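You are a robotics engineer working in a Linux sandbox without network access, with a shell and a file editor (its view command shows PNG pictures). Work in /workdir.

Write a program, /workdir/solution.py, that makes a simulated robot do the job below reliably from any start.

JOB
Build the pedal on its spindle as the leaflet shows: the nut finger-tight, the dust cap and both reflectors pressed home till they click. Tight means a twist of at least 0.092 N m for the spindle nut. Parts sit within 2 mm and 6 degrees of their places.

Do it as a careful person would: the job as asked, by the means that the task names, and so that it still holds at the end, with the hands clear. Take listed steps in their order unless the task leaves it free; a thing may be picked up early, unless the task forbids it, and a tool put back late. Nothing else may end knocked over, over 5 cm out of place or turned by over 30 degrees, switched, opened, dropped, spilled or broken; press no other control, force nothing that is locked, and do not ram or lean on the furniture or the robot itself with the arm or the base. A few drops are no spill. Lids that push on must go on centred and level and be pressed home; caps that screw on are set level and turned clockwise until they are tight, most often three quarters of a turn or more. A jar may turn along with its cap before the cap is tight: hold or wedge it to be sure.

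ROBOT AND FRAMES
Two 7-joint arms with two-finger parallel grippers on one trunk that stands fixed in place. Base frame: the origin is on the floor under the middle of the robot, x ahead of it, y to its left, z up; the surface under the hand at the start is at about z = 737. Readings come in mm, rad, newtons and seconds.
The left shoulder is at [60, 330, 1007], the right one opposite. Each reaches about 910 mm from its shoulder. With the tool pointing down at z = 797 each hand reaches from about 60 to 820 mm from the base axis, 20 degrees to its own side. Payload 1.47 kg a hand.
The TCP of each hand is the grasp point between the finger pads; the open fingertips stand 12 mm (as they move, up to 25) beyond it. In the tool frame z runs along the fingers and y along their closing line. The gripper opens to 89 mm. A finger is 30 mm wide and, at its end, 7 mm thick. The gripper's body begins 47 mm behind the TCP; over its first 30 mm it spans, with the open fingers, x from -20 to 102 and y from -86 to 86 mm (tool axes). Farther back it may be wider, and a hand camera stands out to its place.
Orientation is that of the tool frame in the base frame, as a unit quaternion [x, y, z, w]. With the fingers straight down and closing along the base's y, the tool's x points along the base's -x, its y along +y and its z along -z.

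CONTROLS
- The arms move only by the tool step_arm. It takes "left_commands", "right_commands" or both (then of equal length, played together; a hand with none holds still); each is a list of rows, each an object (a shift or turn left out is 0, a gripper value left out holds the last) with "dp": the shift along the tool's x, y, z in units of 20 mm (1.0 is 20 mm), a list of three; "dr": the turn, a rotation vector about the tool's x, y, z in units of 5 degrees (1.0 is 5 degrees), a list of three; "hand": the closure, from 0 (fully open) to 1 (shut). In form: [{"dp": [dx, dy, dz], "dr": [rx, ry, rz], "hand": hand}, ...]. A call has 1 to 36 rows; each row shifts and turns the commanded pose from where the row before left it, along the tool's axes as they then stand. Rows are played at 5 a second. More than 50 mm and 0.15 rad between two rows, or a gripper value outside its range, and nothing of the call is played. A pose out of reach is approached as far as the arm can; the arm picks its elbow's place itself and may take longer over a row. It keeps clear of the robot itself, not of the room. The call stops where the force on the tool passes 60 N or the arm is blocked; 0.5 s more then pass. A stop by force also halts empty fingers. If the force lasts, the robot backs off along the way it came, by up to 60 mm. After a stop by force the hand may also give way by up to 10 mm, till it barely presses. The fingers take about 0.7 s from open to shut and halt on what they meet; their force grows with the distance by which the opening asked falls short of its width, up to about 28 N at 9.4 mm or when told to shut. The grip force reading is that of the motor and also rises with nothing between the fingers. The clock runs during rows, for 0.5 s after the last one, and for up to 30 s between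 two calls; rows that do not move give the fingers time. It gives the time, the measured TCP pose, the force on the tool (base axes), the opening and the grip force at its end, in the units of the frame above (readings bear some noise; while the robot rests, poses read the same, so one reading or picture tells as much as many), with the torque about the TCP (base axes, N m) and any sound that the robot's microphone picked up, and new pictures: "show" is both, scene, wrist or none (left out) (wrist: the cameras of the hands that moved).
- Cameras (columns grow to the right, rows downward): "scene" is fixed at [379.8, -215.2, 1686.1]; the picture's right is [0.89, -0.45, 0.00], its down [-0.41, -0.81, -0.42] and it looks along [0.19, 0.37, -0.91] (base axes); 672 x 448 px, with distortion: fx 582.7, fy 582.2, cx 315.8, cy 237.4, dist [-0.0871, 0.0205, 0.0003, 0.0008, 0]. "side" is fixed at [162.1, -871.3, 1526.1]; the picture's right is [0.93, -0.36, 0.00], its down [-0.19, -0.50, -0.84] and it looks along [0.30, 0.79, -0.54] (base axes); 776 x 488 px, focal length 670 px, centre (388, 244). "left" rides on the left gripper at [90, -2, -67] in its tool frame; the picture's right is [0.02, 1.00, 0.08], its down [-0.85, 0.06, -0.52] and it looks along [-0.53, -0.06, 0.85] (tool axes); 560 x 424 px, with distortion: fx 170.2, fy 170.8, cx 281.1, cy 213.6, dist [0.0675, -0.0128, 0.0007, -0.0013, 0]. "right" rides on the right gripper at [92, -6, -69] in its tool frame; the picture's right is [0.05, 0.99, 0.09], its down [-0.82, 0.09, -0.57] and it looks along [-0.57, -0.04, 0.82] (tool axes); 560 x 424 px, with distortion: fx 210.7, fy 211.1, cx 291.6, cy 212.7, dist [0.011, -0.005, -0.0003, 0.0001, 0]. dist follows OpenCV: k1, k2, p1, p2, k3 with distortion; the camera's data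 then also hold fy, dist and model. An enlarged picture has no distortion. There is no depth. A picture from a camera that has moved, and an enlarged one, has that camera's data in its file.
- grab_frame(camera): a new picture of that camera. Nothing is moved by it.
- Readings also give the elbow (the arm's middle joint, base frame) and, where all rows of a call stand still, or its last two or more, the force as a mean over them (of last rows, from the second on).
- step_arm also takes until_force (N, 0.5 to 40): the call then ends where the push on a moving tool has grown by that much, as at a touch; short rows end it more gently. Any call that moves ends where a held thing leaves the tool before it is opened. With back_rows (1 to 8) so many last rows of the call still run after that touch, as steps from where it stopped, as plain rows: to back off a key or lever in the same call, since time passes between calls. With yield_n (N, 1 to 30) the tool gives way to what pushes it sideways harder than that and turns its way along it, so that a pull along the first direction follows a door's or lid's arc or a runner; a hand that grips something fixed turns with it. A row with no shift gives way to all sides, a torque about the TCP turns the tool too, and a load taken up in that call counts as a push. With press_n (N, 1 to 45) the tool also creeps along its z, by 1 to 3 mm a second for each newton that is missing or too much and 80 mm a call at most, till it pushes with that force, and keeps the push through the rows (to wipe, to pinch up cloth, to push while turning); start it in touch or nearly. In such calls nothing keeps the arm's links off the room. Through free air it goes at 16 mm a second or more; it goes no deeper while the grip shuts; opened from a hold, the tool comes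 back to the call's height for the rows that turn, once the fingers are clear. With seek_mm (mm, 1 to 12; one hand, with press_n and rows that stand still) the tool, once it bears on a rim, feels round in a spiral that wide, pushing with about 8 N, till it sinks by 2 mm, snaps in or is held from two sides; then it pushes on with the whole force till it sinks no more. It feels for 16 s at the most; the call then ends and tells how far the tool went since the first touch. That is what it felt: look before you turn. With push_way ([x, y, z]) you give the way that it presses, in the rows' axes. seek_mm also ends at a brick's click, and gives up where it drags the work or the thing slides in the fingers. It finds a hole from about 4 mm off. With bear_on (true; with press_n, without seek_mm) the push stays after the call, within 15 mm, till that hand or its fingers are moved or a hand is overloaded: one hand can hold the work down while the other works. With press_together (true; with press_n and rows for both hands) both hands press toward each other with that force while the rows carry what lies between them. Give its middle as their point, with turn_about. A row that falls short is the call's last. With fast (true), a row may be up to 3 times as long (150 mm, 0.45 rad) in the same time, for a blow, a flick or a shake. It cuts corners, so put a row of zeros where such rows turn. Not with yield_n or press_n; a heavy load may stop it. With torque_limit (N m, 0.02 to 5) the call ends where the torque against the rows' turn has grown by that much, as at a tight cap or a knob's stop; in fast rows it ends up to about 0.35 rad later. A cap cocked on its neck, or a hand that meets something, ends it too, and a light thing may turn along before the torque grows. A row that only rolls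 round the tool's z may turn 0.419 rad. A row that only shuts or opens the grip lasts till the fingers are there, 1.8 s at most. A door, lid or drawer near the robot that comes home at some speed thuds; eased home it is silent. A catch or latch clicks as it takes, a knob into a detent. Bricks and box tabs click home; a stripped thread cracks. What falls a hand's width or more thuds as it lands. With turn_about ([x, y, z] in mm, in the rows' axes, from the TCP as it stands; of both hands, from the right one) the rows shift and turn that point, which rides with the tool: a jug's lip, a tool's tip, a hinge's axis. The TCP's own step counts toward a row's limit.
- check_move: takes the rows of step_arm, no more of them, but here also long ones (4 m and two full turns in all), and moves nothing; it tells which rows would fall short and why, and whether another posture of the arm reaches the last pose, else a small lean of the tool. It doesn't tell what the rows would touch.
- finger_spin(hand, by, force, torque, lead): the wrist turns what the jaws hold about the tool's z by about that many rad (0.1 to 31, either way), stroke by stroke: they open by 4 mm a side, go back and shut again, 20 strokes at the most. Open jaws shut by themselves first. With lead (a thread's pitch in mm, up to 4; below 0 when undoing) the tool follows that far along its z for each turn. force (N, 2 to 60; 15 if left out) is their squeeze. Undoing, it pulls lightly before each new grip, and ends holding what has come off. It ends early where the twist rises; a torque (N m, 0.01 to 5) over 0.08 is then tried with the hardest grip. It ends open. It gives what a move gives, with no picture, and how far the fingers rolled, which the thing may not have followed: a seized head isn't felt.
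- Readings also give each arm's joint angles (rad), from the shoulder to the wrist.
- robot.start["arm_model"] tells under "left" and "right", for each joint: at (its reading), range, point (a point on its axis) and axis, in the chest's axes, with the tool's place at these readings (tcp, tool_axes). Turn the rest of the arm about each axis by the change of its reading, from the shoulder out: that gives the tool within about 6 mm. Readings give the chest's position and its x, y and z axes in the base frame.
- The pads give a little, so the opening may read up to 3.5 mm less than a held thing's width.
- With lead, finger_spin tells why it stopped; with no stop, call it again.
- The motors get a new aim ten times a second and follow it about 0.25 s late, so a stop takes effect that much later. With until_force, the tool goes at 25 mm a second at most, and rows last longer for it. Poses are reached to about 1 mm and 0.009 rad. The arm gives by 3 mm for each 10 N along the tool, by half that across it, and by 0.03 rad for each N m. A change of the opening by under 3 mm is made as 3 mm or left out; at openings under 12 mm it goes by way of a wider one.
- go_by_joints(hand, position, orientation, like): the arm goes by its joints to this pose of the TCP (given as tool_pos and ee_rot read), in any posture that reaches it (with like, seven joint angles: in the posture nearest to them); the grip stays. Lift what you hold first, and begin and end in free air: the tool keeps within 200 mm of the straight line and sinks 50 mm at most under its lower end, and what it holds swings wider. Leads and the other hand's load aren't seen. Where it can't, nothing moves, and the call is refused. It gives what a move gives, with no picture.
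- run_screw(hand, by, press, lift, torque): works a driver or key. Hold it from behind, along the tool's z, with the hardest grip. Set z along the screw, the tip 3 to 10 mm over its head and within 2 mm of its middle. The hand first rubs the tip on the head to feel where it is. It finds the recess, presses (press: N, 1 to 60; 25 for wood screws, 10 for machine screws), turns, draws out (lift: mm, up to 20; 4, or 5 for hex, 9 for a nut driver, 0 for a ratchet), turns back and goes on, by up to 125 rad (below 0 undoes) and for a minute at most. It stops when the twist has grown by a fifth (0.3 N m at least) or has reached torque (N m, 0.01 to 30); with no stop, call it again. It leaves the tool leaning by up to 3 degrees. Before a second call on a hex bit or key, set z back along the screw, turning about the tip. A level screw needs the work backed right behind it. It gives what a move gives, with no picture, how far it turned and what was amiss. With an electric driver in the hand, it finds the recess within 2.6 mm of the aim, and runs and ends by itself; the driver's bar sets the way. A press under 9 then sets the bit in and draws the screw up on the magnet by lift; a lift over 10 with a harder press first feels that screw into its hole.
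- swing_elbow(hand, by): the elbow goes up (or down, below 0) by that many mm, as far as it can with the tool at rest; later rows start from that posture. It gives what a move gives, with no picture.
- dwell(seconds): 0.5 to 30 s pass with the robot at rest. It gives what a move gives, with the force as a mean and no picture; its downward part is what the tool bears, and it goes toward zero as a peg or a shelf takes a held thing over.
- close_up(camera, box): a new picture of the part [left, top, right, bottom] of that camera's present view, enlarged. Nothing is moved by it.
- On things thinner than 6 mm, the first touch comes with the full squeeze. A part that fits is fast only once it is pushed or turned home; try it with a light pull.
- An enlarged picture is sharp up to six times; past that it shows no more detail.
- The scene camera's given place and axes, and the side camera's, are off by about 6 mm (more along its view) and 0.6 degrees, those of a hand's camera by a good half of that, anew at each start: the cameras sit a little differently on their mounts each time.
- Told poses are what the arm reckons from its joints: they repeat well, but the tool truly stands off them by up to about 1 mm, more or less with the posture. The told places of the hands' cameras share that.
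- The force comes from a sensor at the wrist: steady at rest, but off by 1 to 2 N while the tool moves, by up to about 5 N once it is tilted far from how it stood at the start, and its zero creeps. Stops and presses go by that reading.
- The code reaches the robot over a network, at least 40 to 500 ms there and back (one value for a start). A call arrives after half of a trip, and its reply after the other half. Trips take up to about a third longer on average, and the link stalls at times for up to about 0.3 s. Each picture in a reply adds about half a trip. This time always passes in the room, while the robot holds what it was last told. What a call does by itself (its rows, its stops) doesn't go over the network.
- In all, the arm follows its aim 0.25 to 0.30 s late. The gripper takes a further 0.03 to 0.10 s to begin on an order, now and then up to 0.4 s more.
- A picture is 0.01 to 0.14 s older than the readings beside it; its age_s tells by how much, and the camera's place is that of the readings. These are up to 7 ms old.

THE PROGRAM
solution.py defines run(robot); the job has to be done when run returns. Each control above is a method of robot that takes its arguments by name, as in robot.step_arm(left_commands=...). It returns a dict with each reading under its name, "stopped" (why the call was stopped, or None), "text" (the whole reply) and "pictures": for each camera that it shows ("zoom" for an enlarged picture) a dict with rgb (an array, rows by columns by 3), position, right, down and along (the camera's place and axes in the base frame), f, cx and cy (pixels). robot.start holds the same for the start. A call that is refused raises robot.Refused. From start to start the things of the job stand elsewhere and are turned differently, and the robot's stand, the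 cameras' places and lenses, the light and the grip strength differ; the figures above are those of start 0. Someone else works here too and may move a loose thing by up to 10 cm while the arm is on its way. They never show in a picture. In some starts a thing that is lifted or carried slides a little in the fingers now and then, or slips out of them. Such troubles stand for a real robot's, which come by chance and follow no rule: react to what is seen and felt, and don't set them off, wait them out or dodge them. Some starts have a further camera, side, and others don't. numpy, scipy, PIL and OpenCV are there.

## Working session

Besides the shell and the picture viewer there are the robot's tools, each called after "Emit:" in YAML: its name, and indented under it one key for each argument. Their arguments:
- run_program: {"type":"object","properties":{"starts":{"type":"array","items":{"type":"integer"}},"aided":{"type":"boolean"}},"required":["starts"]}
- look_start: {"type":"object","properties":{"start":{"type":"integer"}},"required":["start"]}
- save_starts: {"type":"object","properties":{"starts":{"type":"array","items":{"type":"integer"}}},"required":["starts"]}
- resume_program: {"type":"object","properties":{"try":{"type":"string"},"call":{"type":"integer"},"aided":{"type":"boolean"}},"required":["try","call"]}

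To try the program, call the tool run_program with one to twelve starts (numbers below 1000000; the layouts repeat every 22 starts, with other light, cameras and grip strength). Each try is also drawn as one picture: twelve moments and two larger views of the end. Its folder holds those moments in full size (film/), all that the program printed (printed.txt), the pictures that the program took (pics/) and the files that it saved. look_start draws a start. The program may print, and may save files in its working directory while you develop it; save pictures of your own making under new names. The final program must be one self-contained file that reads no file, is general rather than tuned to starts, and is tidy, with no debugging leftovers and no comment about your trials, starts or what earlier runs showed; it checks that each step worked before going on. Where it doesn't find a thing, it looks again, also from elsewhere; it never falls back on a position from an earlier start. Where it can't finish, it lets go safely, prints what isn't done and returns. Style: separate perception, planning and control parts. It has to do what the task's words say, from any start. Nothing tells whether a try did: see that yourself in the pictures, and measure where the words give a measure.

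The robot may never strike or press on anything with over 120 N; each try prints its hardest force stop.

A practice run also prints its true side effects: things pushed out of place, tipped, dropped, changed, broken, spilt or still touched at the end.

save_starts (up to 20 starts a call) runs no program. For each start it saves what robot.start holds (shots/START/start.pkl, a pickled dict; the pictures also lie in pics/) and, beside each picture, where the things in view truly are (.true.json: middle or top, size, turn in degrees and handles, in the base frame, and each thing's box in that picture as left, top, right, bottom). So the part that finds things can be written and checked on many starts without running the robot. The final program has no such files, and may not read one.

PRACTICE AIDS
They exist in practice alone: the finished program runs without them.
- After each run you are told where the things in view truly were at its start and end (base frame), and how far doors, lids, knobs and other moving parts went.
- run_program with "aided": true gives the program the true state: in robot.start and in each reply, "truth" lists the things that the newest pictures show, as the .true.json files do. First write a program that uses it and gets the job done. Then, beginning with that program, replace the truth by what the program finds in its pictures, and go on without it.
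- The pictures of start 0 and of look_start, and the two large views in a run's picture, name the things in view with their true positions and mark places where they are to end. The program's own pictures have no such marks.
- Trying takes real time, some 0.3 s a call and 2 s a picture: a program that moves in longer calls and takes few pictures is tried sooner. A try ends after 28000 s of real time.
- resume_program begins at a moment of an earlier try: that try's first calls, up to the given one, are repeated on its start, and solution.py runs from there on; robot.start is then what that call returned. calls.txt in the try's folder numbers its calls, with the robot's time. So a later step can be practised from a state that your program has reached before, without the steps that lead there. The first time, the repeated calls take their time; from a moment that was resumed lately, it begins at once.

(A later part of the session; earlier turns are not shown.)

```bash
cd /workdir && cat src/60_job.py; cat dev/log.py; cat tools/ed.py tools/build.sh tools/lg.sh
```

```text
# ---------------------------------------------------------------------------------------------
# The job: moving about and looking
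# ---------------------------------------------------------------------------------------------

TABLE = 737.0  # its rough height, till the cameras have measured it
OVERVIEWS = [(600, 60), (600, -120), (560, 260), (560, -260), (480, 0), (690, 150), (690, -150)]
NUT_TORQUE, NUT_LEAD = 0.13, 1.25  # N m, well over the 0.092 asked for; mm a turn


class Worker:
    """The two arms with their cameras. One works at a time while the other is parked."""

    def __init__(self, robot):
        self.arms = {side: Arm(robot, side) for side in ("left", "right")}
        self.cameras = {side: Camera(robot, side, arm.pose) for side, arm in self.arms.items()}
        self.arm = self.arms["right"]
        self.scene = self.planner = None
        self.lookouts = itertools.cycle(OVERVIEWS)
        self.part = self.grip = None  # what the working hand holds, and how

    @property
    def load(self):
        return [apply(inverse(self.grip.frame), self.part.shape.points)] if self.part else []

    def check_hold(self):
        if self.part and self.arm.width < self.grip.width - min(3.5, self.grip.width / 2):
            part, self.part = self.part, None
            part.pose = None
            raise Setback(f"the {part.name} is not in the fingers")

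    def travel(self, pose):
        """Takes the working hand to a pose, over whatever is in the way."""
        arm = self.arm
        for _ in range(3):
            corners = [pose] if self.scene is None else route(
                Room(self.scene, self.part), arm.shoulder, arm.pose, pose, arm.width, self.load, arm.twist)
            poses = self.way_through(corners) + [pose] * 2
            for leg in np.array_split(poses, len(poses) // 12 + 1):
                if len(poses) > 6:
                    arm.raise_elbow()
                going = arm.play(leg)
                self.check_hold()
                if not going:
                    break
            if arm.reached(pose):
                return
        raise Setback(f"the {arm.side} hand did not get where it was sent")

    def way_through(self, corners):
        arm, poses = self.arm, []
        for start, end in zip([arm.pose, *corners], corners):
            poses += sweep(arm.shoulder, start, end, 0.0 if poses else arm.twist)
        return poses[1:]

    def use(self, side):
        """Makes this the working hand."""
        if side != self.arm.side:
            self.travel(parking(self.arm.shoulder))
            self.arm = self.arms[side]
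        camera = self.cameras[side]
        for x, y in ((560, 280), (600, 120), (660, 300)):
            if camera.calibrated:
                break
            self.travel(overview(x, np.copysign(y, self.arm.shoulder[1]), TABLE))
            self.arm.grip(24)
            sightings = camera.sight_fingers(self.arm.width, (0, 1))
            self.arm.grip(89)
            camera.calibrate(sightings + [s for k in (0, 1) for s in camera.sight_fingers(self.arm.width, (k,))])

    def look(self, points):
        arm, camera = self.arm, self.cameras[self.arm.side]
        picture, arm.pose = camera.shoot(apply(inverse(arm.pose), points))
        blockers = fingers(arm.pose, arm.width) + [(shape, arm.pose) for shape in hand_shapes(round(arm.width))[:5]]
        return View(picture, arm.pose @ camera.mount, blockers)

    def look_twice(self, tool, points):
        """Two views of the points from above this pose of the tool."""
        arm, views = self.arm, []
        pair = viewpoints(Room(self.scene, self.part), arm.shoulder, tool, arm.width, self.load)
        for pose in sorted(pair, key=lambda pose: length(place(pose) - place(arm.pose))):
            self.travel(pose)
            views.append(self.look(points))
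            if self.part:
                views[-1].blockers.append((self.part.shape, arm.pose @ inverse(self.grip.frame)))
        return views

    def look_at_fixture(self, tool):
        scene = self.scene
        views = self.look_twice(tool, around(apply(scene.block, scene.block_shape.points), 8))
        if not measure_fixture(views, scene):
            self.planner.avoid(self.arm.side, tool)
            self.find_board(*place(scene.block)[:2] * [0, 1] + [600, 0])
            raise Setback("the spindle did not show where it was")
        return views

    def hover(self, x, y):
        """Takes a camera high above this place."""
        y = np.clip(y, -300, 300)
        beyond = y * np.sign(self.arm.shoulder[1]) < -130
        self.use(("left" if y > 0 else "right") if beyond and not self.part else self.arm.side)
        self.travel(overview(x, y, TABLE))
        if not self.part and self.arm.width < 85:
            self.arm.grip(89)

    def map_table(self, low, high, height, cell):
        corners = [(x, y, height) for x in (low[0], high[0]) for y in (low[1], high[1])]
        return Overhead(self.look(corners), low, high, height, cell)

    def survey(self):
        """Finds the spindle's block, and from two views of it the height of the table and the kit's size."""
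        self.use("left")
        for x, y in OVERVIEWS:
            self.hover(x, y)
            overhead = self.map_table((x - 220, y - 400), (x + 300, y + 300), TABLE + 38, 3)
            for point in block_spots(overhead):
                first = sight_block(self.look(around([point, point + 50 * UP], 95)), point - 26 * UP)
                if first is None:
                    continue
                self.travel(overview(x, y - np.copysign(240, y or -self.arm.shoulder[1]), TABLE))
                second = sight_block(self.look(around([point, point + 50 * UP], 95)), place(first[1]))
                if second is not None:
                    block, scale = size_block([first, second])
                    self.scene = Scene(board_side(overhead.view, block, scale), scale)
                    self.planner = Planner(self.scene, {side: arm.shoulder for side, arm in self.arms.items()})
                    return
        raise Setback("the spindle was not found")

    def find_board(self, x, y):
        """Looks from above this place whether the board has moved."""
        self.hover(x, y)
        track_block(self.look(around(place(self.scene.block), 150)), self.scene)

    def search(self, wanted):
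        """Looks for all parts whose places are not known, from one place after another till the wanted one is found."""
        scene, middle = self.scene, self.scene.block[1, 3]
        for x, y in itertools.islice(self.lookouts, len(OVERVIEWS)):
            self.find_board(x, middle + y)
            if scene.leaflet is None:
                behind = apply(scene.block, [(230, -220, 0), (230, 220, 0)])
                scene.leaflet = find_leaflet(self.look(around(behind, 90)), scene)
            overheads = [self.map_table((near, right), (near + 320, right + 430), scene.table + 15, 0.8)
                         for near in (320, 610) for right in (middle - 410, middle - 20)]
            for part in sorted(scene.parts, key=lambda part: -part.shape.radius):
                if part.pose is None:
                    part.pose = self.follow_up(part, leads(overheads, scene, part))
            if wanted.pose is not None and all(part.pose is not None for part in scene.parts if part.tall):
                return
        if wanted.pose is None:
            raise Setback(f"the {wanted.name} was not found")

    def follow_up(self, part, points):
        """The part's pose at whichever of these points it shows best, or None."""
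        found = [(FOUND, None)]
        for point in points:
            found.append(recognise(self.look(around(point, 1.3 * part.shape.radius + 10)), self.scene, part, point))
            if found[-1][0] > PLAIN:
                break
        return best_of(found)[1]


# ---------------------------------------------------------------------------------------------
# The job: building the pedal
# ---------------------------------------------------------------------------------------------

class Builder(Worker):
    def adopt(self, plan):
        if plan is None:
            raise Setback("no hand can get at it")
        self.use(plan.side)
        return plan

    def pick(self, part):
        """Measures the loose part from close by, grips it and lifts it off its place."""
        scene, sighted = self.scene, None
        for _ in range(8):
            plan = self.adopt(self.planner.transfer(part, self.arm.side))
            arm, tool = self.arm, part.pose @ plan.grip.frame
            if sighted and sighted[0] is arm and length(rotation_vector(inverse(sighted[1]) @ tool)) < 35:
                break
            corners = [shift(z=110) @ tool, tool, shift(z=110) @ tool, shift(z=20) @ plan.end, plan.end]
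            if not arm.can_play(self.way_through(corners)):
                self.planner.avoid(arm.side, plan.end if arm.can_play(self.way_through(corners[:3])) else tool)
                continue
            arm.grip(plan.grip.opening)
            if not measure_loose(self.look_twice(tool, around(part.middle, part.shape.radius + 16)), scene, part):
                part.pose = None
                self.planner.avoid(arm.side, tool)
                raise Setback(f"the {part.name} is no longer where it was seen")
            sighted = arm, tool
        else:
            raise Setback("no grip was settled on")
        arm.grip(plan.grip.opening)
        self.travel(tool @ shift(z=-STANDOFF))
        self.planner.avoid(arm.side, tool)
        arm.approach(tool)
        zero = arm.force
        arm.grip(0)
        if abs(arm.width - plan.grip.width + 0.5) > 2.5 or not arm.work_free(place(part.pose), zero):
            arm.move(tool)
            self.let_go(plan.grip)
            raise Setback(f"the {part.name} did not come away in the fingers")
        self.part, self.grip = part, plan.grip
        self.check_hold()

    def let_go(self, grip):
        self.arm.grip(grip.opening)
        if self.part:
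            self.part.pose, self.part = self.arm.pose @ inverse(grip.frame), None
        self.arm.move(self.arm.pose @ shift(z=-STANDOFF))

    def look_at_held(self, slack):
        """Measures how the part sits in the fingers."""
        part, held = self.part, inverse(self.grip.frame)
        view = self.look(around(apply(self.arm.pose @ held, part.shape.points), 14))
        held = measure_held(view, self.arm.pose, part, held, slack)
        if held is not None:
            self.grip = replace(self.grip, frame=inverse(held))

    def put_down(self, tool):
        """Sets the held part on the table, where this pose of the tool would about have it."""
        part, rest = self.part, tool @ inverse(self.grip.frame)
        self.travel(shift(z=25) @ tool)
        self.look_at_held(2)
        self.arm.approach(shift(z=7) @ rest @ self.grip.frame)
        self.arm.press(16, 2, 1.8)
        self.let_go(self.grip)
        part.pose = part.squared(part.pose, 12)

    def insert(self, part, plan):
        """Sets the held part onto its seat, by sight and then by feel, and lets go."""
        scene, arm, seat = self.scene, self.arm, part.seat

        def above(height):
            return aim(scene, part, inverse(self.grip.frame), plan.end, seat.mouth + height)

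        self.look_at_fixture(above(0))
        self.look_at_held(2)
        slack = 2
        for miss in (0, 0, 0.7, -0.7, 1.4, -1.4):
            self.travel(above(7))
            self.look_at_held(slack)
            arm.move(shift(*miss * np.cross(UP, arm.pose[:3, 1])) @ above(2.5))
            height = seat.mouth + 2.5 - arm.press(min(9, seat.mouth + 3.5 - plan.height), 4, 1.8)
            if height < seat.mouth - 1.5 and height > plan.height:
                height -= arm.press(height - plan.height + 1, 7, 4)
            self.check_hold()
            if height < seat.caught:
                part.mounted, part.locked = True, False
                self.let_go(self.grip)
                return
            arm.move(above(7))
            if height > seat.mouth - 1.5:  # it stood on the rim, which tells how far it reaches down
                self.grip, slack = replace(self.grip, frame=shift(z=height - seat.mouth + 0.3) @ self.grip.frame), 0.1
        self.planner.avoid(arm.side, plan.end)
        raise Setback(f"the {part.name} did not go on")

    def push(self, part, plan):
        """Presses a mounted part down with the ends of the fingers."""
        arm, home = self.arm, self.scene.home(part)
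        proud = apply(part.pose, part.shape.points)[:, 2].max() - apply(home, part.shape.high)[2]
        tool = shift(*place(home) - place(plan.end @ inverse(plan.grip.frame)) + proud * UP) @ plan.end
        clear = shift(z=max(part.seat.mouth - proud, 10)) @ tool
        arm.grip(part.seat.opening)
        self.travel(clear)
        self.planner.avoid(arm.side, plan.end)
        arm.approach(tool)
        arm.press(proud + 9, part.seat.force, 3.5, part.seat.clicks)
        if part.seat.clicks and part.seat.force > 40 and not arm.clicked:
            arm.press_hardest()
        part.locked = arm.clicked
        arm.move(shift(z=clear[2, 3] - arm.pose[2, 3]) @ arm.pose)

    def tighten(self, nut, plan):
        """Runs the nut down its thread till the twist is reached."""
        arm, home = self.arm, self.scene.home(nut)
        lowest = placed(plan.end, apply(home, place(plan.grip.frame)))
        tool = shift(z=max(nut.pose[2, 3] - home[2, 3], 0)) @ lowest
        arm.grip(plan.grip.opening)
        self.travel(shift(z=15) @ tool)
        arm.approach(tool)
        for _ in range(5):
            nut.locked = arm.spin(31, NUT_TORQUE, NUT_LEAD)
            if nut.locked or arm.pose[2, 3] < lowest[2, 3] - 0.5:
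                break
        arm.move(shift(z=20) @ arm.pose)

    def drive_home(self, part):
        """Pushes or screws a mounted part down till it is seen at home, and has clicked or is tight."""
        scene, is_nut = self.scene, part is self.scene.nut
        self.planner.failures.clear()
        for attempt in range(5):
            plan = self.adopt((self.planner.tighten if is_nut else self.planner.push)(part, self.arm.side))
            self.arm.grip(70)
            views = self.look_at_fixture(plan.end)
            if part is not scene.body and not measure_mounted(views, scene, part):
                part.pose, part.mounted = None, False
                raise Setback(f"the {part.name} did not stay on")
            if is_home(scene, part) and (part.locked or not (is_nut or part.seat.clicks)):
                return
            (self.tighten if is_nut else self.push)(part, plan)
        raise Setback(f"the {part.name} did not go home")

    def square_body(self):
        """Turns the body on the spindle till its wings lie along the board, as in the leaflet."""
        scene, body = self.scene, self.scene.body
        for _ in range(4):
            if abs(body_skew(scene)) < 2.5:
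                return
            plan = self.adopt(self.planner.swivel(body, self.arm.side, -body_skew(scene)))
            frame = inverse(body.pose) @ plan.end
            self.arm.grip(plan.grip.opening)
            self.look_at_fixture(plan.end)
            self.travel(body.pose @ frame @ shift(z=-40))
            self.arm.approach(body.pose @ frame)
            self.arm.grip(plan.grip.width - 4)
            self.arm.move(about(place(body.pose), turn(z=-body_skew(scene))) @ self.arm.pose, 5)
            self.let_go(plan.grip)
            self.look_at_fixture(self.arm.pose)
        raise Setback("the body did not stay square to the board")

    def fit(self, part):
        """One step of the leaflet, taken up again wherever it went wrong. Returns whether it is done."""
        self.planner.failures.clear()
        for _ in range(10):
            try:
                if part.pose is None:
                    self.search(part)
                if not part.mounted:
                    if not self.part:
                        self.pick(part)
                    plan = self.adopt(self.planner.transfer(part, self.arm.side, replace(self.grip, cost=0)))
                    if plan.height is None:
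                        self.put_down(plan.end)
                        continue
                    self.insert(part, plan)
                self.drive_home(part)
                if self.scene.body.mounted:
                    self.square_body()
                return True
            except Setback as setback:
                print(f"{part.name}: {setback}")
        return False

    def build(self):
        self.survey()
        for k, part in enumerate(self.scene.parts):
            if not self.fit(part):
                print("Not done:", ", ".join(part.name for part in self.scene.parts[k:]))
                break
            print(f"{part.name}: fitted")
        self.travel(parking(self.arm.shoulder))


def run(robot):
    Builder(robot).build()

# ---- dev logging (not part of the final program) ----
import time, pickle, sys
from PIL import Image
np.set_printoptions(precision=2, suppress=True, linewidth=220)
_T0=time.time(); _W=[None]; _N=[0]; _LOG=open('log.txt','w')
def _p(*a):
    w=_W[0]; print(f"[{time.time()-_T0:.0f}/{time.process_time():.0f}/{w.arm.reply['time_s'] if w else 0:.0f}]",*a,file=_LOG,flush=True)
def _pose(P): return 'None' if P is None else f"{place(P)} yaw {heading(P[:3,0]):.1f} tilt {tilt(P):.1f}"
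def _tool(P): return f"{place(P).round(0)} face {heading(np.cross(UP,P[:3,1])*-1):.0f} lean {np.degrees(np.arcsin(P[2,0])):.0f} roll {np.degrees(np.arcsin(P[2,1])):.0f}"
def _wrap(owner,name,after=None,before=None):
    f=owner[name] if isinstance(owner,dict) else getattr(owner,name)
    def g(*a,**k):
        if before: before(*a,**k)
        r=f(*a,**k)
        if after: after(r,*a,**k)
        return r
    if isinstance(owner,dict): owner[name]=g
    else: setattr(owner,name,g)
_G=globals(); _SC=[]; _LAST={}
_wrap(Worker,'__init__',lambda r,s,robot:_W.__setitem__(0,s))
def _look(v,s,points):
    _N[0]+=1; v.n=_N[0]
    pickle.dump(dict(jpg=cv2.imencode('.png',v.rgb.astype(np.uint8))[1],f=v.focal,c=v.centre,pose=v.pose,tool=s.arm.pose,width=s.arm.width,side=s.arm.side,
      held=s.part and (s.part.name,s.grip.frame),
      scene=s.scene and dict(block=s.scene.block,scale=s.scene.scale,leaflet=s.scene.leaflet,parts=[(p.pose,p.mounted) for p in s.scene.parts])),open(f'v{v.n:03d}.pkl','wb'))
_wrap(Worker,'look',_look)
def _mark(v,shape,pose,sc):
    w=_W[0]; name=next((p.name for p in w.scene.parts if p.shape is shape),'block') if w.scene else 'block0'
    _LAST.setdefault(v.n,{})[name]=(pose,sc); pickle.dump(_LAST,open('fits.pkl','wb'))
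_wrap(_G,'match',lambda r,v,shape,*a,**k:(_SC.append(f'v{v.n}:{r[0]:.2f}'),_mark(v,shape,r[1],r[0])))
_wrap(_G,'measure',lambda r,vs,shape,*a,**k:(_SC.append(f'={r[0]:.2f} t{tilt(r[1]):.1f}'),[_mark(v,shape,r[1],r[0]) for v in vs]))
def _sc():
    s=' '.join(_SC); _SC.clear(); return s
def _truth(name):
    w=_W[0]; key={'seal':'pedal seal','red bearing':'red sealed','green bearing':'green sealed','body':'pedal body','nut':'spindle nut','first reflector':'reflector','second reflector':'reflector'}.get(name,name)
    return [(t['centre'],t['yaw'],t['tilt']) for t in _TR[0] if key in t['name']] or ''
_TR=[[]]
_wrap(_G,'camera_error',lambda r,s:_p('calib',round(r[0],2),place(r[1]@s[0][0].pose)-s[0][0].eye,rotation_vector(r[1])))
_wrap(_G,'sight_block',lambda r,*a:_p('sight_block',a[1],_sc()))
_wrap(_G,'size_block',lambda r,*a:_p('size_block',_pose(r[0]),round(r[1],4),_truth('block')))
_wrap(_G,'track_block',lambda r,v,sc:_p('track',_pose(sc.block),_sc()))
_wrap(_G,'find_leaflet',lambda r,v,sc:_p('leaflet',f'v{v.n}',_pose(r)))
_wrap(_G,'recognise',lambda r,v,sc,part,pt:_p('recognise',part.name,pt,'->',round(r[0],2),_pose(r[1]),_sc(),_truth(part.name)))
_wrap(_G,'measure_loose',lambda r,v,sc,part:_p('loose',part.name,r,part.middle,_pose(part.pose),'table',round(sc.table,1),_sc(),_truth(part.name)))
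_wrap(_G,'measure_fixture',lambda r,v,sc:_p('fixture',r,_pose(sc.block),('body '+_pose(inverse(sc.block@sc.body.seat.home)@sc.body.pose)) if sc.body.mounted else '',_sc()))
_wrap(_G,'measure_mounted',lambda r,v,sc,part:_p('mounted',part.name,r,_pose(inverse(sc.home(part))@part.pose),'high',round(heading(-part.pose[:3,2])),_sc(),_truth(part.name)))
_wrap(_G,'measure_held',lambda r,v,tool,part,e,*a:_p('held',*(('None',) if r is None else ('d(tool)',place(r)-place(e),'rot',rotation_vector(r@inverse(e)))),_sc()))
def _plan(kind):
    return lambda r,s,part,*a:_p(kind,part.name,None if r is None else f"{r.side} cost {r.cost:.1f} w {r.grip.width:.0f} "+(f"pick {_tool(part.pose@r.grip.frame)} " if kind=='transfer' and len(a)<2 else '')+f"end {_tool(r.end)} h {r.height} foot {place(inverse(r.grip.frame))}")
for _k in('transfer','touch'): _wrap(Planner,_k,_plan(_k))
_PR=[None]
def _note(r,s,reply):
    ex=[l[:200] for l in reply['text'].split('\n') if l and not l.startswith(('left_','right_','chest','time_s','left joints','right joints','stops so far','hardest press'))]
    if _PR[0] is not None:
        F=s.force-_PR[0][1]; _PR[0][2].append(f"{_PR[0][0]-s.measured[2,3]:.1f}:{F[2]:.0f}({F[0]:.0f},{F[1]:.0f})".replace('-0,','0,').replace('-0)','0)').replace('(0,0)','').replace(':-0',':0')+(str(ex) if ex else ''))
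    elif ex and not _SW[0]: _p('   reply',s.side,ex,_tool(s.measured),'w',s.width,'F',s.force)
_wrap(Arm,'note',_note)
_SW=[0]; _EL=[0]
_wrap(Arm,'raise_elbow',lambda r,s:_SW.__setitem__(0,0),lambda s:_SW.__setitem__(0,1))
_wrap(Arm,'note',lambda r,s,reply:_EL.__setitem__(0,max(_EL[0],reply['left_elbow'][1])))
def _pb(s,*a,**k): _PR[0]=(s.pose[2,3],s.force,[])
def _pa(name):
    def f(r,s,*a,**k):
        L=_PR[0][2]; _PR[0]=None
        L=[x for i,x in enumerate(L) if not x.endswith(':0') or i==len(L)-1]
        _p(name,np.round(a[:3],1) if name=='press' else '',r if not isinstance(r,float) else round(r,1),' '.join(L),'w',s.width)
    return f
for _k in('press','work_free'): _wrap(Arm,_k,_pa(_k),_pb)
_wrap(Arm,'can_play',lambda r,s,p:r or _p('cannot play',_CM[0]))
_wrap(Arm,'reached',lambda r,s,p:r or _p('not reached',place(s.measured)-place(p),rotation_vector(inverse(p)@s.measured)))
_wrap(Setback,'__init__',lambda r,s,*a:_p('SETBACK',*a))
_CM=['']
class _Spy:
    def __init__(s,r): s.r=r
    def __getattr__(s,n):
        f=getattr(s.r,n)
        if n in('start','Refused'): return f
        def g(**k):
            r=f(**k)
            if 'truth' in r and n in('close_up','grab_frame'): _TR[0]=r['truth']
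            if n=='check_move': _CM[0]=r['text'][:250]
            return r
        return g
_run=run
def run(robot):
    try: _run(_Spy(robot))
    finally: print('real',round(time.time()-_T0),'cpu',round(time.process_time()),'views',_N[0],'elbow',_EL[0])
def sub(p,old,new,count=1):
    p='/workdir/'+p; s=open(p).read()
    assert old in s, ('missing',p,old[:80])
    assert count!=1 or s.count(old)==1, ('ambiguous',p,old[:80])
    open(p,'w').write(s.replace(old,new))
def between(p,a,b,new):
    """replace from the start of a up to (not including) b"""
    p='/workdir/'+p; s=open(p).read(); i=s.index(a); j=s.index(b,i+1) if b else len(s)
    open(p,'w').write(s[:i]+new+s[j:])
G,SH,K,V,PE,PL,C,J=['src/'+n+'.py' for n in '10_geometry 20_shapes 25_kit 30_vision 35_perception 40_planning 50_control 60_job'.split()]
L='dev/log.py'
#!/bin/sh
# usage: tools/build.sh [extra dev files...]
cd /workdir && cat src/*.py "$@" > solution.py && python3 -m py_compile solution.py && wc -l solution.py
#!/bin/sh
# tools/lg.sh run start : the log without the survey's chatter
grep -v -E "recognise|calib|sight_block|track|leaflet" /workdir/runs/$(printf %03d $1)_*start$2/log.txt | sed -E "s/; the commanded pose is now the measured one//; s/\[ +/[/g; s/ +/ /g; s/\. / /g; s/\.\]/]/g; s/ roll -?0//g; s/(h [0-9]+\.[0-9])[0-9]+/\1/; s/^\[[0-9]+\/[0-9]+\/([0-9]+)\]/\1/; s/ tilt 0.0//g"
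```

```bash
cd /workdir; ls runs | tail -30; ls dev
```

```text
015_start2
016_start0
016_start10
017_start2
018_start22
018_start23
018_start25
018_start26
018_start27
018_start31
018_start33
018_start35
022_start44
022_start45
022_start48
022_start50
022_start52
022_start57
022_start61
022_start63
022_start75
022_start76
023_start45
023_start52
024_start50
025_start45
025_start52
025_start63
026_start63
027_start45
base.py
e1.py
e2.py
e3.py
e4.py
e5.py
e6.py
e7.py
log.py
m0.py
m1.py
m2.py
m3.py
m4.py
m5.py
m6.py
meas.py
off.py
only_survey.py
t1.py
t_elbow.py
t_flip.py
t_probe.py
view.py
```

```bash
cd /workdir && tools/lg.sh 25 63 | cut -c1-260 | head -120
```

```text
28 size_block [638.71 15.91 750.7 ] yaw 84.4 0.9162 [([638.0, 17.0, 811.0], -96.0, 0)]
32 transfer seal left cost 8.0 w 22 pick [561 -107 780] face 160 lean 38 end [627 24 808] face 144 lean 37 h 0.0 foot [-1.14 0 25.19]
51 not reached [-1.82 1.22 -0.36] [-0.05 -0.18 0.38]
54 loose seal True [574.24 -112.52 758.64] [574.24 -112.52 756.76] yaw 4.9 table 738.4 v18:0.94 v19:0.90 =0.88 t3.4 [([574.0, -113.0, 758.0], -88.0, 0)]
54 transfer seal left cost 7.9 w 22 pick [566 -111 782] face 170 lean 38 end [631 20 811] face 144 lean 37 h 0.0 foot [-8.14 0 25.19]
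65 work_free True -11.2:0 w 22.1
65 transfer seal left cost 3.7 w 22 end [631 20 811] face 144 lean 37 h 0.0 foot [-8.14 0 25.19]
72 fixture True [637.88 16.41 751.06] yaw -5.5 v20:0.81 v21:0.79 =0.77 t0.1
72 held d(tool) [-0.11 0.06 -1.28] rot [0.03 -4.21 0.03] v22:0.89
74 held d(tool) [-0.13 -0.02 0.03] rot [0.05 -1.69 0.05] v23:0.84
81 press [9 4 1.8] 9.6 9.5:0 w 22.1
96 press [79.6 7 4 ] 50.6 45.8:4(-2,1) 46.7:6(-3,2) 47.8:6 49.5:6 50.6:7(-1,1) 50.6:0(1,0) w 22.1
99 touch seal left cost 5.4 w 0 end [630 22 820] face 144 lean 52 h None foot [-20.53 0 27.43]
104 fixture True [637.72 16.48 750.63] yaw -5.4 v24:0.77 v25:0.75 =0.74 t0.1
104 mounted seal True [1.19 -0.35 28.17] yaw -0.4 tilt 8.3 high -30 v24:0.82 v25:0.84 =0.78 t8.3 [([639.0, 16.0, 817.0], -113.0, 6)]
133 press [38.7 38 3.5] 34.4 4.4:4(-1,1) 5.6:8(-2,1) 7.9:8(-1,1) 10.8:8(-1,1) 12.7:10(-2,1) 18.2:8(1,-1) 19.7:11(-2,1) 22.3:10 22.6:16(-4,1) 23.1:20(-4,2) 23.5:24(-6,3) 33.5:14(0,-1) 33.7:19(-3,2) 33.8:23(-3,2) 33.9:27(-5,3) 34.0:31(-3,2) 34.1:35(-5,3) 34.3:38
136 touch seal right cost 5.9 w 0 end [632 9 820] face -125 lean 52 h None foot [-20.53 0 27.43]
155 not reached [-0.5 -0.16 -1.11] [-0.09 0.13 0.11]
159 fixture True [637.33 15.4 750.56] yaw -5.4 v26:0.77 v27:0.76 =0.71 t0.3
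159 mounted seal True [0.31 0.48 -0.27] yaw -0.7 tilt 4.6 high 30 v26:0.80 v27:0.79 =0.78 t4.6 [([638.0, 17.0, 788.0], -117.0, 0)]
181 press [9.6 38 3.5] 5.6 4.1:1 4.4:6(-2,-1) 4.6:10(-3,-2) 5.0:14(-5,-3) 5.2:18(-3,-2) 5.3:22(-5,-2) 5.4:26(-4,-3) 5.5:29(-4,-3) 5.4:34(-5,-4) 5.6:37(-5,-3) 5.6:39(-4,-3) 4.4:3(1,0) w 12.2
184 touch seal left cost 5.8 w 0 end [633 24 820] face 115 lean 52 h None foot [-20.53 0 27.43]
190 not reached [0.8 1 -0.3] [0.09 -0.36 0.24]
202 fixture True [637.91 16.95 751.14] yaw -5.6 v28:0.75 v29:0.76 =0.73 t0.0
202 mounted seal True [0.12 0.04 -0.28] yaw -0.5 tilt 1.2 high -32 v28:0.72 v29:0.75 =0.72 t1.2 [([638.0, 17.0, 788.0], -117.0, 0)]
202 transfer red bearing left cost 7.2 w 22 pick [599 156 778] face 145 lean -0 end [638 17 863] face 144 lean -0 h 51.6 foot [0 -0 20.15]
213 not reached [0.63 1.1 0.14] [-0.11 0.03 0.07]
216 loose red bearing True [599.78 154.82 759.7 ] [599.78 154.82 756.96] yaw 5.0 table 738.6 v30:0.88 v31:0.92 =0.88 t1.3 [([600.0, 155.0, 759.0], 73.0, 0)]
216 transfer red bearing left cost 7.3 w 22 pick [600 155 777] face 140 lean -0 end [639 16 861] face 144 lean -0 h 51.6 foot [0 -0 20.15]
226 work_free True -4.6:-1 -8.2:-1 w 22.1
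226 transfer red bearing left cost 6.5 w 22 end [639 16 861] face 144 lean -0 h 51.6 foot [0 -0 20.15]
232 fixture True [638.21 16.28 750.53] yaw -5.6 v32:0.80 v33:0.78 =0.74 t0.3
232 held d(tool) [1.67 0.08 -0.66] rot [-0.14 0.24 0.01] v34:0.82
235 held d(tool) [0.04 0 -0.02] rot [-0 0.04 0.01] v35:0.83
242 press [9 4 1.8] 9.8 10.8:0 w 22.1
248 press [24 7 4] 24.5 24.3:1(-1,-2) w 22.1
251 touch red bearing left cost 5.3 w 0 end [631 22 825] face 144 lean 52 h None foot [-21.91 -0 28.49]
258 fixture True [637.85 16.81 751.2 ] yaw -5.6 v36:0.71 v37:0.73 =0.72 t0.0
258 mounted red bearing True [0.32 -0.7 8.33] yaw -1.7 tilt 6.4 high -143 v36:0.92 v37:0.89 =0.87 t6.4 [([638.0, 17.0, 802.0], 69.0, 6)]
280 press [18.5 38 3.5] 7.1 2.6:2 3.8:5(-1,0) 4.0:10(-1,1) 4.3:15(-4,2) 4.7:18(-4,1) 6.0:21(-3,2) 6.2:27(-6,3) 6.5:30(-4,2) 6.7:34(-4,2) 7.1:39(-6,2) 8.0:0 w 12.2
283 touch red bearing left cost 6.2 w 0 end [634 25 826] face 114 lean 52 h None foot [-21.91 0 28.49]
290 fixture True [637.77 16.74 751.25] yaw -5.6 v38:0.77 v39:0.77 =0.75 t0.0
290 mounted red bearing True [0.06 0.09 -0.57] yaw -1.3 tilt 0.5 high -99 v38:0.89 v39:0.93 =0.88 t0.5 [([638.0, 17.0, 793.0], 68.0, 0)]
290 transfer body right cost 1.0 w 29 pick [637 -125 838] face -170 lean 5 end [636 16 873] face -156 lean 5 h 0.0 foot [-5.89 0 84.45]
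311 loose body True [640.45 -127.06 789.33] [640.45 -127.06 751.63] yaw 159.7 table 740.6 v40:0.82 v41:0.80 =0.76 t0.6 v40:0.66 v41:0.62 =0.58 t179.7 [([640.0, -128.0, 787.0], 160.0, 0)]
311 transfer body right cost 1.0 w 29 pick [639 -127 836] face -170 lean 5 end [639 14 873] face -156 lean 5 h 0.0 foot [-5.89 0 84.45]
323 work_free True -3.8:-2 -6.8:-3 -10.1:-2 w 29.6
323 transfer body right cost 0.3 w 29 end [639 14 873] face -156 lean 5 h 0.0 foot [-5.89 0 84.45]
328 fixture True [638.4 16.95 750.4 ] yaw -5.5 v42:0.81 v43:0.74 =0.73 t0.2
328 held None v44:0.27 v44:0.28
331 held d(tool) [-3.43 -1.4 1.29] rot [0.84 -0 -0.89] v45:0.34 v45:0.34
338 press [9 4 1.8] 8.9 8.6:0 w 29.6
359 press [79.4 7 4 ] 77.9 55.6:1 77.9:2(-1,0) 77.9:6(-2,-1) 77.9:8(-2,0) 78.0:1(1,0) w 29.6
362 touch body right cost 1.4 w 0 end [646 20 893] face -155 lean 10 h None foot [-26.31 -0 102.04]
367 fixture True [638.44 17.2 752.69] yaw -5.5 body [0.13 0.29 -0.06] yaw -177.8 v46:0.68 v47:0.77 =0.65 t0.3 v46:0.49 v47:0.50 =0.49 t0.2
367 touch body right cost 1.2 w 29 end [639 17 874] face -139 lean -0 h None foot [0 0 84.23]
375 fixture True [638.77 16.76 750.46] yaw -5.5 body [-0.29 0.56 1.8 ] yaw -170.2 v48:0.67 v49:0.78 =0.62 t0.3 v48:0.34 v49:0.40 =0.30 t1.3 v48:0.73 v49:0.74 =0.70 t0.4
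395 fixture True [638.58 17.72 752.17] yaw -5.5 body [0.06 0.61 0.21] yaw -90.1 v50:0.78 v51:0.71 =0.80 t0.1 v50:0.32 v51:0.33 =0.32 t0.3 v50:0.73 v51:0.76 =0.70 t0.3
395 transfer green bearing left cost 2.1 w 20 pick [672 150 780] face 170 lean -0 end [644 14 894] face 145 lean -0 h 12.2 foot [-7 -0 23.61]
410 not reached [-0.81 0.3 -1.68] [-0 0 0.03]
413 loose green bearing True [666.03 148.63 760.7 ] [666.03 148.63 757.5 ] yaw 15.1 table 739.2 v52:0.91 v53:0.86 =0.86 t0.6 [([666.0, 149.0, 760.0], -96.0, 0)]
413 transfer green bearing left cost 1.3 w 20 pick [666 149 778] face 165 lean -0 end [639 15 889] face 145 lean -0 h 12.2 foot [0 -0 20.61]
425 work_free True -10.9:0(0,-1) w 20.1
425 transfer green bearing left cost 0.0 w 20 end [639 15 889] face 145 lean -0 h 12.2 foot [0 -0 20.61]
432 fixture True [638.49 16.06 751.2 ] yaw -5.5 body [0.36 0.09 0.42] yaw -90.2 v54:0.85 v55:0.79 =0.62 t0.5 v54:0.79 v55:0.56 =0.71 t0.1
432 held d(tool) [0.03 0.08 -0.29] rot [-0.24 0.28 0.01] v56:0.81
435 held d(tool) [0.01 0 -0.01] rot [-0.03 -0 0 ] v57:0.76
441 press [7.2 4 1.8] 3.3 3.3:1 3.3:3(-1,1) 3.3:6 3.3:0 w 20.1
444 held d(tool) [0.49 0.04 0.03] rot [-0 0.37 0 ] v58:0.74
448 press [7.2 4 1.8] 2.9 2.9:2(0,-1) 2.9:4(-1,0) 2.9:1(0,-1) w 20.1
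451 held d(tool) [0.09 0.01 0.06] rot [-0.03 0.19 0 ] v59:0.76
456 press [7.2 4 1.8] 2.4 2.2:2 2.4:5(-1,1) 2.6:2(-2,1) w 20.1
459 held d(tool) [-0.52 -0.04 0.02] rot [0.03 -0.43 0.01] v60:0.77
465 press [7.2 4 1.8] 3.4 3.3:1 3.3:3(-2,0) 3.4:5(-3,1) 3.4:1 w 20.1
470 held d(tool) [0.61 0.05 0.05] rot [0.03 0.58 0 ] v61:0.74
474 press [7.2 4 1.8] 2.5 1.6:3(-1,1) 2.5:4(-2,1) 2.9:0(-1,1) w 20.1
477 held d(tool) [-0.41 -0.04 0.03] rot [0.01 -0.32 0 ] v62:0.75
482 press [7.2 4 1.8] 3.3 2.6:2(1,-1) 3.3:4(-1,0) 3.3:1(0,-1) w 20.1
483 SETBACK the green bearing did not go on
483 transfer green bearing left cost 0.8 w 20 end [638 16 889] face -125 lean -1 h 12.2 foot [0.29 0.1 19.53]
491 fixture True [637.81 17.09 750.91] yaw -5.6 body [0.17 0.42 0.38] yaw -90.1 v63:0.90 v64:0.59 =0.79 t0.1 v63:0.77 v64:0.73 =0.73 t0.2
491 held d(tool) [-0.22 -0.02 0.73] rot [-0 -0.01 0 ] v65:0.80
494 held d(tool) [0.01 0 -0.01] rot [0.03 -0.02 0 ] v66:0.76
500 press [7.2 4 1.8] 3.5 2.4:1 3.5:4(0,1) 3.5:7(-2,1) 3.5:1(1,0) w 20.1
505 held d(tool) [0.73 0.06 0.06] rot [-0.04 0.57 -0 ] v67:0.74
509 press [7.2 4 1.8] 2.8 1.5:1 2.1:2(1,2) 2.8:4(1,3) 2.8:0(3,0) w 20.1
512 held d(tool) [-0.1 -0.01 0.06] rot [0.02 0.13 0 ] v68:0.73
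517 press [7.2 4 1.8] 2.6 2.6:2(-1,0) 2.6:5(-2,1) 2.6:0(2,-1) w 20.1
520 held d(tool) [-0.32 -0.03 0.05] rot [0.07 -0.21 0 ] v69:0.76
526 press [7.2 4 1.8] 2.8 2.6:2(0,1) 2.8:3(1,1) 2.8:6(-2,2) 2.8:0 w 20.1
530 held d(tool) [0.01 -0 0.03] rot [-0.01 0.11 0 ] v70:0.74
535 press [7.2 4 1.8] 2.2 1.5:1 1.8:3(-1,0) 2.2:5(-3,0) 2.2:1 w 20.1
538 held d(tool) [-0.62 -0.05 -0.02] rot [0.05 -0.49 0.01] v71:0.81
543 press [7.2 4 1.8] 2.4 2.2:2 2.4:5(-2,1) 3.0:0(0,1) w 20.1
544 SETBACK the green bearing did not go on
544 transfer green bearing left cost 0.1 w 20 end [638 17 890] face 174 lean -1 h 12.2 foot [-0.2 0.05 20.94]
550 fixture True [636.76 16.42 750.97] yaw -5.5 body [0.33 0.15 0.6 ] yaw -90.2 v72:0.84 v73:0.83 =0.82 t0.2 v72:0.80 v73:0.77 =0.74 t0.0
550 held d(tool) [0.26 0.01 -0.67] rot [0 0.25 0 ] v74:0.77
553 not reached [0.04 1.4 0.7 ] [-0.07 -0.16 0.1 ]
555 held d(tool) [0.12 0.01 -0.09] rot [-0.02 0.06 0 ] v75:0.73
561 press [7.2 4 1.8] 3.1 2.1:0(1,0) 3.1:1(1,-1) 3.1:4 3.1:6(-2,1) 3.1:1(1,0) w 20.1
564 held d(tool) [0.33 0.02 0.03] rot [0.04 0.6 -0 ] v76:0.75
570 press [7.2 4 1.8] 2.7 2.7:3(-1,0) 2.7:5 2.7:0(1,0) w 20.1
573 held d(tool) [-0.07 -0.01 0.02] rot [0.02 0.19 0 ] v77:0.75
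578 press [7.2 4 1.8] 3.2 2.7:2 3.2:4(-1,1) 3.2:1(1,0) w 20.1
581 held d(tool) [0.42 0.03 0.04] rot [-0.02 0.28 -0 ] v78:0.77
587 press [7.2 4 1.8] 3.4 1.2:1(1,0) 1.7:2(1,0) 3.4:4(1,0) 3.4:6(1,1) 3.4:1(2,-2) w 20.1
590 held d(tool) [0.56 0.05 0.05] rot [-0 1.07 -0.01] v79:0.71
594 press [7.2 4 1.8] 2.1 1.8:1 2.1:3(-1,0) 2.1:6(-3,1) 2.1:2(0,-2) w 20.1
599 held d(tool) [-0.94 -0.08 0.07] rot [0.03 -0.29 -0 ] v80:0.77
604 press [7.2 4 1.8] 3.2 3.2:2(0,1) 3.2:5(-1,2) 3.2:3(0,1) w 20.1
605 SETBACK the green bearing did not go on
605 transfer green bearing left cost 2.1 w 20 end [636 16 889] face 10 lean -3 h 12.2 foot [0.45 0.07 19.47]
616 fixture True [634.39 18.3 751.18] yaw -5.5 body [0 0.24 0.41] yaw -89.9 v81:0.87 v82:0.84 =0.72 t0.3 v81:0.76 v82:0.80 =0.73 t0.4
616 held d(tool) [-0.21 -0 0.64] rot [-0.04 -0.08 -0 ] v83:0.78
619 held d(tool) [-0.03 0 0.04] rot [0.02 -0.1 -0 ] v84:0.80
625 press [7.2 4 1.8] 3.1 2.8:2(-1,-1) 2.9:4(-1,0) 3.1:6(-3,0) 4.0:-1(1,-1) w 20.1
629 held d(tool) [0.3 0.01 0.02] rot [0.03 0.21 -0.01] v85:0.79
634 press [7.2 4 1.8] 2.7 2.6:2(-1,0) 2.6:4(-2,0) 2.7:6(-3,1) 3.2:0 w 20.1
638 held d(tool) [-0.12 -0.01 0.03] rot [-0.01 -0.04 -0 ] v86:0.78
```

View /workdir/start0/pics/000_scene.png

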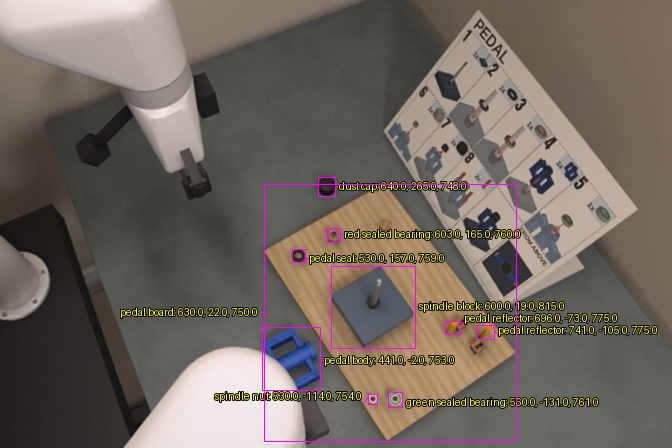

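```bash
cd /workdir && grep -h -o -E "\['[^]]*\]" runs/02[2-7]_*/log.txt | sed -E 's/[0-9.]+/N/g' | sort | uniq -c | sort -rn | cut -c1-330 | head -30; grep -h "recognise nut" runs/02[2-5]_*/log.txt | sed -E 's/v[0-9]+:[0-9.]+ //g; s/ +/ /g' | cut -c1-170 | head -50
```

```text
    137 ['hardest press of base, trunk or arm so far: N N']
     65 ['the left forearm leant on something, up to N N', 'hardest press of base, trunk or arm so far: N N', 'stopped in row N (left hand): the arm was blocked (forearm on something outside); the commanded pose is now the measured one']
     30 ['left hand out of reach, approached as far as the arm can: row N (row N: joint N at its end (N is at the shoulder); short by N mm and N rad)']
     12 ['fingers rolled: N', 'strokes: N']
      8 ['the left forearm leant on something, up to N N', 'hardest press of base, trunk or arm so far: N N', 'stopped in row N (left hand): the arm was blocked; the commanded pose is now the measured one']
      6 ['the left forearm leant on something, up to N N', 'hardest press of base, trunk or arm so far: N N']
      3 ['the left forearm leant on something, up to N N', 'stopped in row N (left hand): the arm was blocked (forearm on something outside); the commanded pose is now the measured one']
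      2 ['left hand out of reach, approached as far as the arm can: row N']
      2 ['left hand out of reach, approached as far as the arm can: row N (row N: the arm would meet the other arm; short by N mm and N rad)']
      1 ['stopped in row N (left hand): the held thing left the tool; the commanded pose is now the measured one']
      1 ['heard: thud']
      1 ['fingers rolled: N', 'strokes: N', 'stopped: it turns too hard, or the strokes slip, at about N N m']
[47/11/29] recognise nut [ 530.8 -113.6 753.18] -> [ 531.29 -113.73 749.73] yaw 1.0 tilt 0.0 [([530.0, -115.0, 754.0], -59.0, 0)]
[53/11/26] recognise nut [786.6 -29.6 758.95] -> [784.14 -32.02 757.96] yaw 30.1 tilt 0.0 [([784.0, -33.0, 760.0], -89.0, 0)]
[57/13/30] recognise nut [ 649. -134.8 750.44] -> [ 649.7 -134.42 747.38] yaw 19.7 tilt 0.0 [([648.0, -135.0, 750.0], -100.0, 0)]
[59/16/29] recognise nut [665.8 48. 762.93] -> [666.99 46.41 757.19] yaw 23.9 tilt 0.0 [([668.0, 47.0, 765.0], -36.0, 0)]
[51/11/28] recognise nut [ 489.2 -138.8 748.33] -> [ 487.42 -138.48 735.74] yaw 8.1 tilt 0.0 [([487.0, -139.0, 739.0], 74.0, 0)]
[56/12/29] recognise nut [780.2 17.6 748.98] -> [780.69 20.09 736.03] yaw 7.1 tilt 0.0 [([782.0, 21.0, 739.0], -115.0, 0)]
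[50/11/26] recognise nut [776.2 100.8 748.43] -> [774.87 97.74 746.53] yaw 48.3 tilt 0.0 [([778.0, 98.0, 750.0], -72.0, 0)]
[36/9/28] recognise nut [568.4 48.8 756.02] -> [570.08 46.92 751.77] yaw 37.2 tilt 0.0 [([571.0, 47.0, 753.0], 160.0, 0)]
[53/10/29] recognise nut [505.2 128. 747.32] -> [504.23 132.72 732.91] yaw 17.8 tilt 0.0 [([504.0, 133.0, 735.0], -42.0, 0)]
[67/15/29] recognise nut [ 537.2 -182. 752.86] -> [ 537.32 -183.46 737.17] yaw -1.2 tilt 0.0 [([537.0, -184.0, 742.0], 121.0, 0)]
[27/9/30] recognise nut [786. -32.53 760.78] -> [782.4 -29.55 761.88] yaw 30.2 tilt 0.0 [([784.0, -33.0, 760.0], -89.0, 0)]
[26/8/29] recognise nut [ 488.8 -137.12 749.74] -> [ 487.56 -138.25 734.6 ] yaw 17.1 tilt 0.0 [([487.0, -139.0, 739.0], 74.0, 0)]
[37/11/34] recognise nut [786.8 -32.4 760.36] -> 0.66 [782.28 -29.25 762.05] yaw 31.0 tilt 0.0 [([784.0, -33.0, 760.0], -89.0, 0)]
[38/12/34] recognise nut [586.4 221.6 760.36] -> 0.35 [584.3 216.8 765.66] yaw 80.8 tilt 90.0 [([784.0, -33.0, 760.0], -89.0, 0)]
[38/12/34] recognise nut [755.6 -84.4 760.36] -> 0.48 [749.96 -99.56 763.83] yaw 170.8 tilt 90.0 [([784.0, -33.0, 760.0], -89.0, 0)]
[39/12/34] recognise nut [ 530.4 -139.6 760.36] -> 0.33 [ 528.66 -131.98 763.16] yaw 79.8 tilt 90.0 [([784.0, -33.0, 760.0], -89.0, 0)]
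[36/11/33] recognise nut [ 488.8 -136.54 749.54] -> 0.73 [ 487.62 -139.04 733.03] yaw 25.8 tilt 0.0 [([487.0, -139.0, 739.0], 74.0, 0)]
[33/11/32] recognise nut [570.4 47.11 754.7 ] -> 0.95 [571.18 47.12 757.26] yaw 38.8 tilt 0.0 [([571.0, 47.0, 753.0], 160.0, 0)]
[2240/76/2062] recognise nut [809.2 -2.38 757.11] -> 0.0 [814.99 0.17 742.11] yaw 0.0 tilt 0.0 [([813.0, -1.0, 742.0], -10.0, 0)]
[2240/76/2062] recognise nut [ 736.4 -132.38 757.11] -> 0.38 [ 729.29 -132.65 760.44] yaw 163.9 tilt 90.0 [([813.0, -1.0, 742.0], -10.0, 0)]
[2241/76/2062] recognise nut [741.2 -88.38 757.11] -> 0.47 [735.32 -84.63 758.46] yaw -5.2 tilt 90.0 [([813.0, -1.0, 742.0], -10.0, 0)]
[2242/77/2062] recognise nut [ 767.6 -115.58 757.11] -> 0.51 [ 763.27 -113.76 750.72] yaw 4.1 tilt 90.0 [([813.0, -1.0, 742.0], -10.0, 0)]
```

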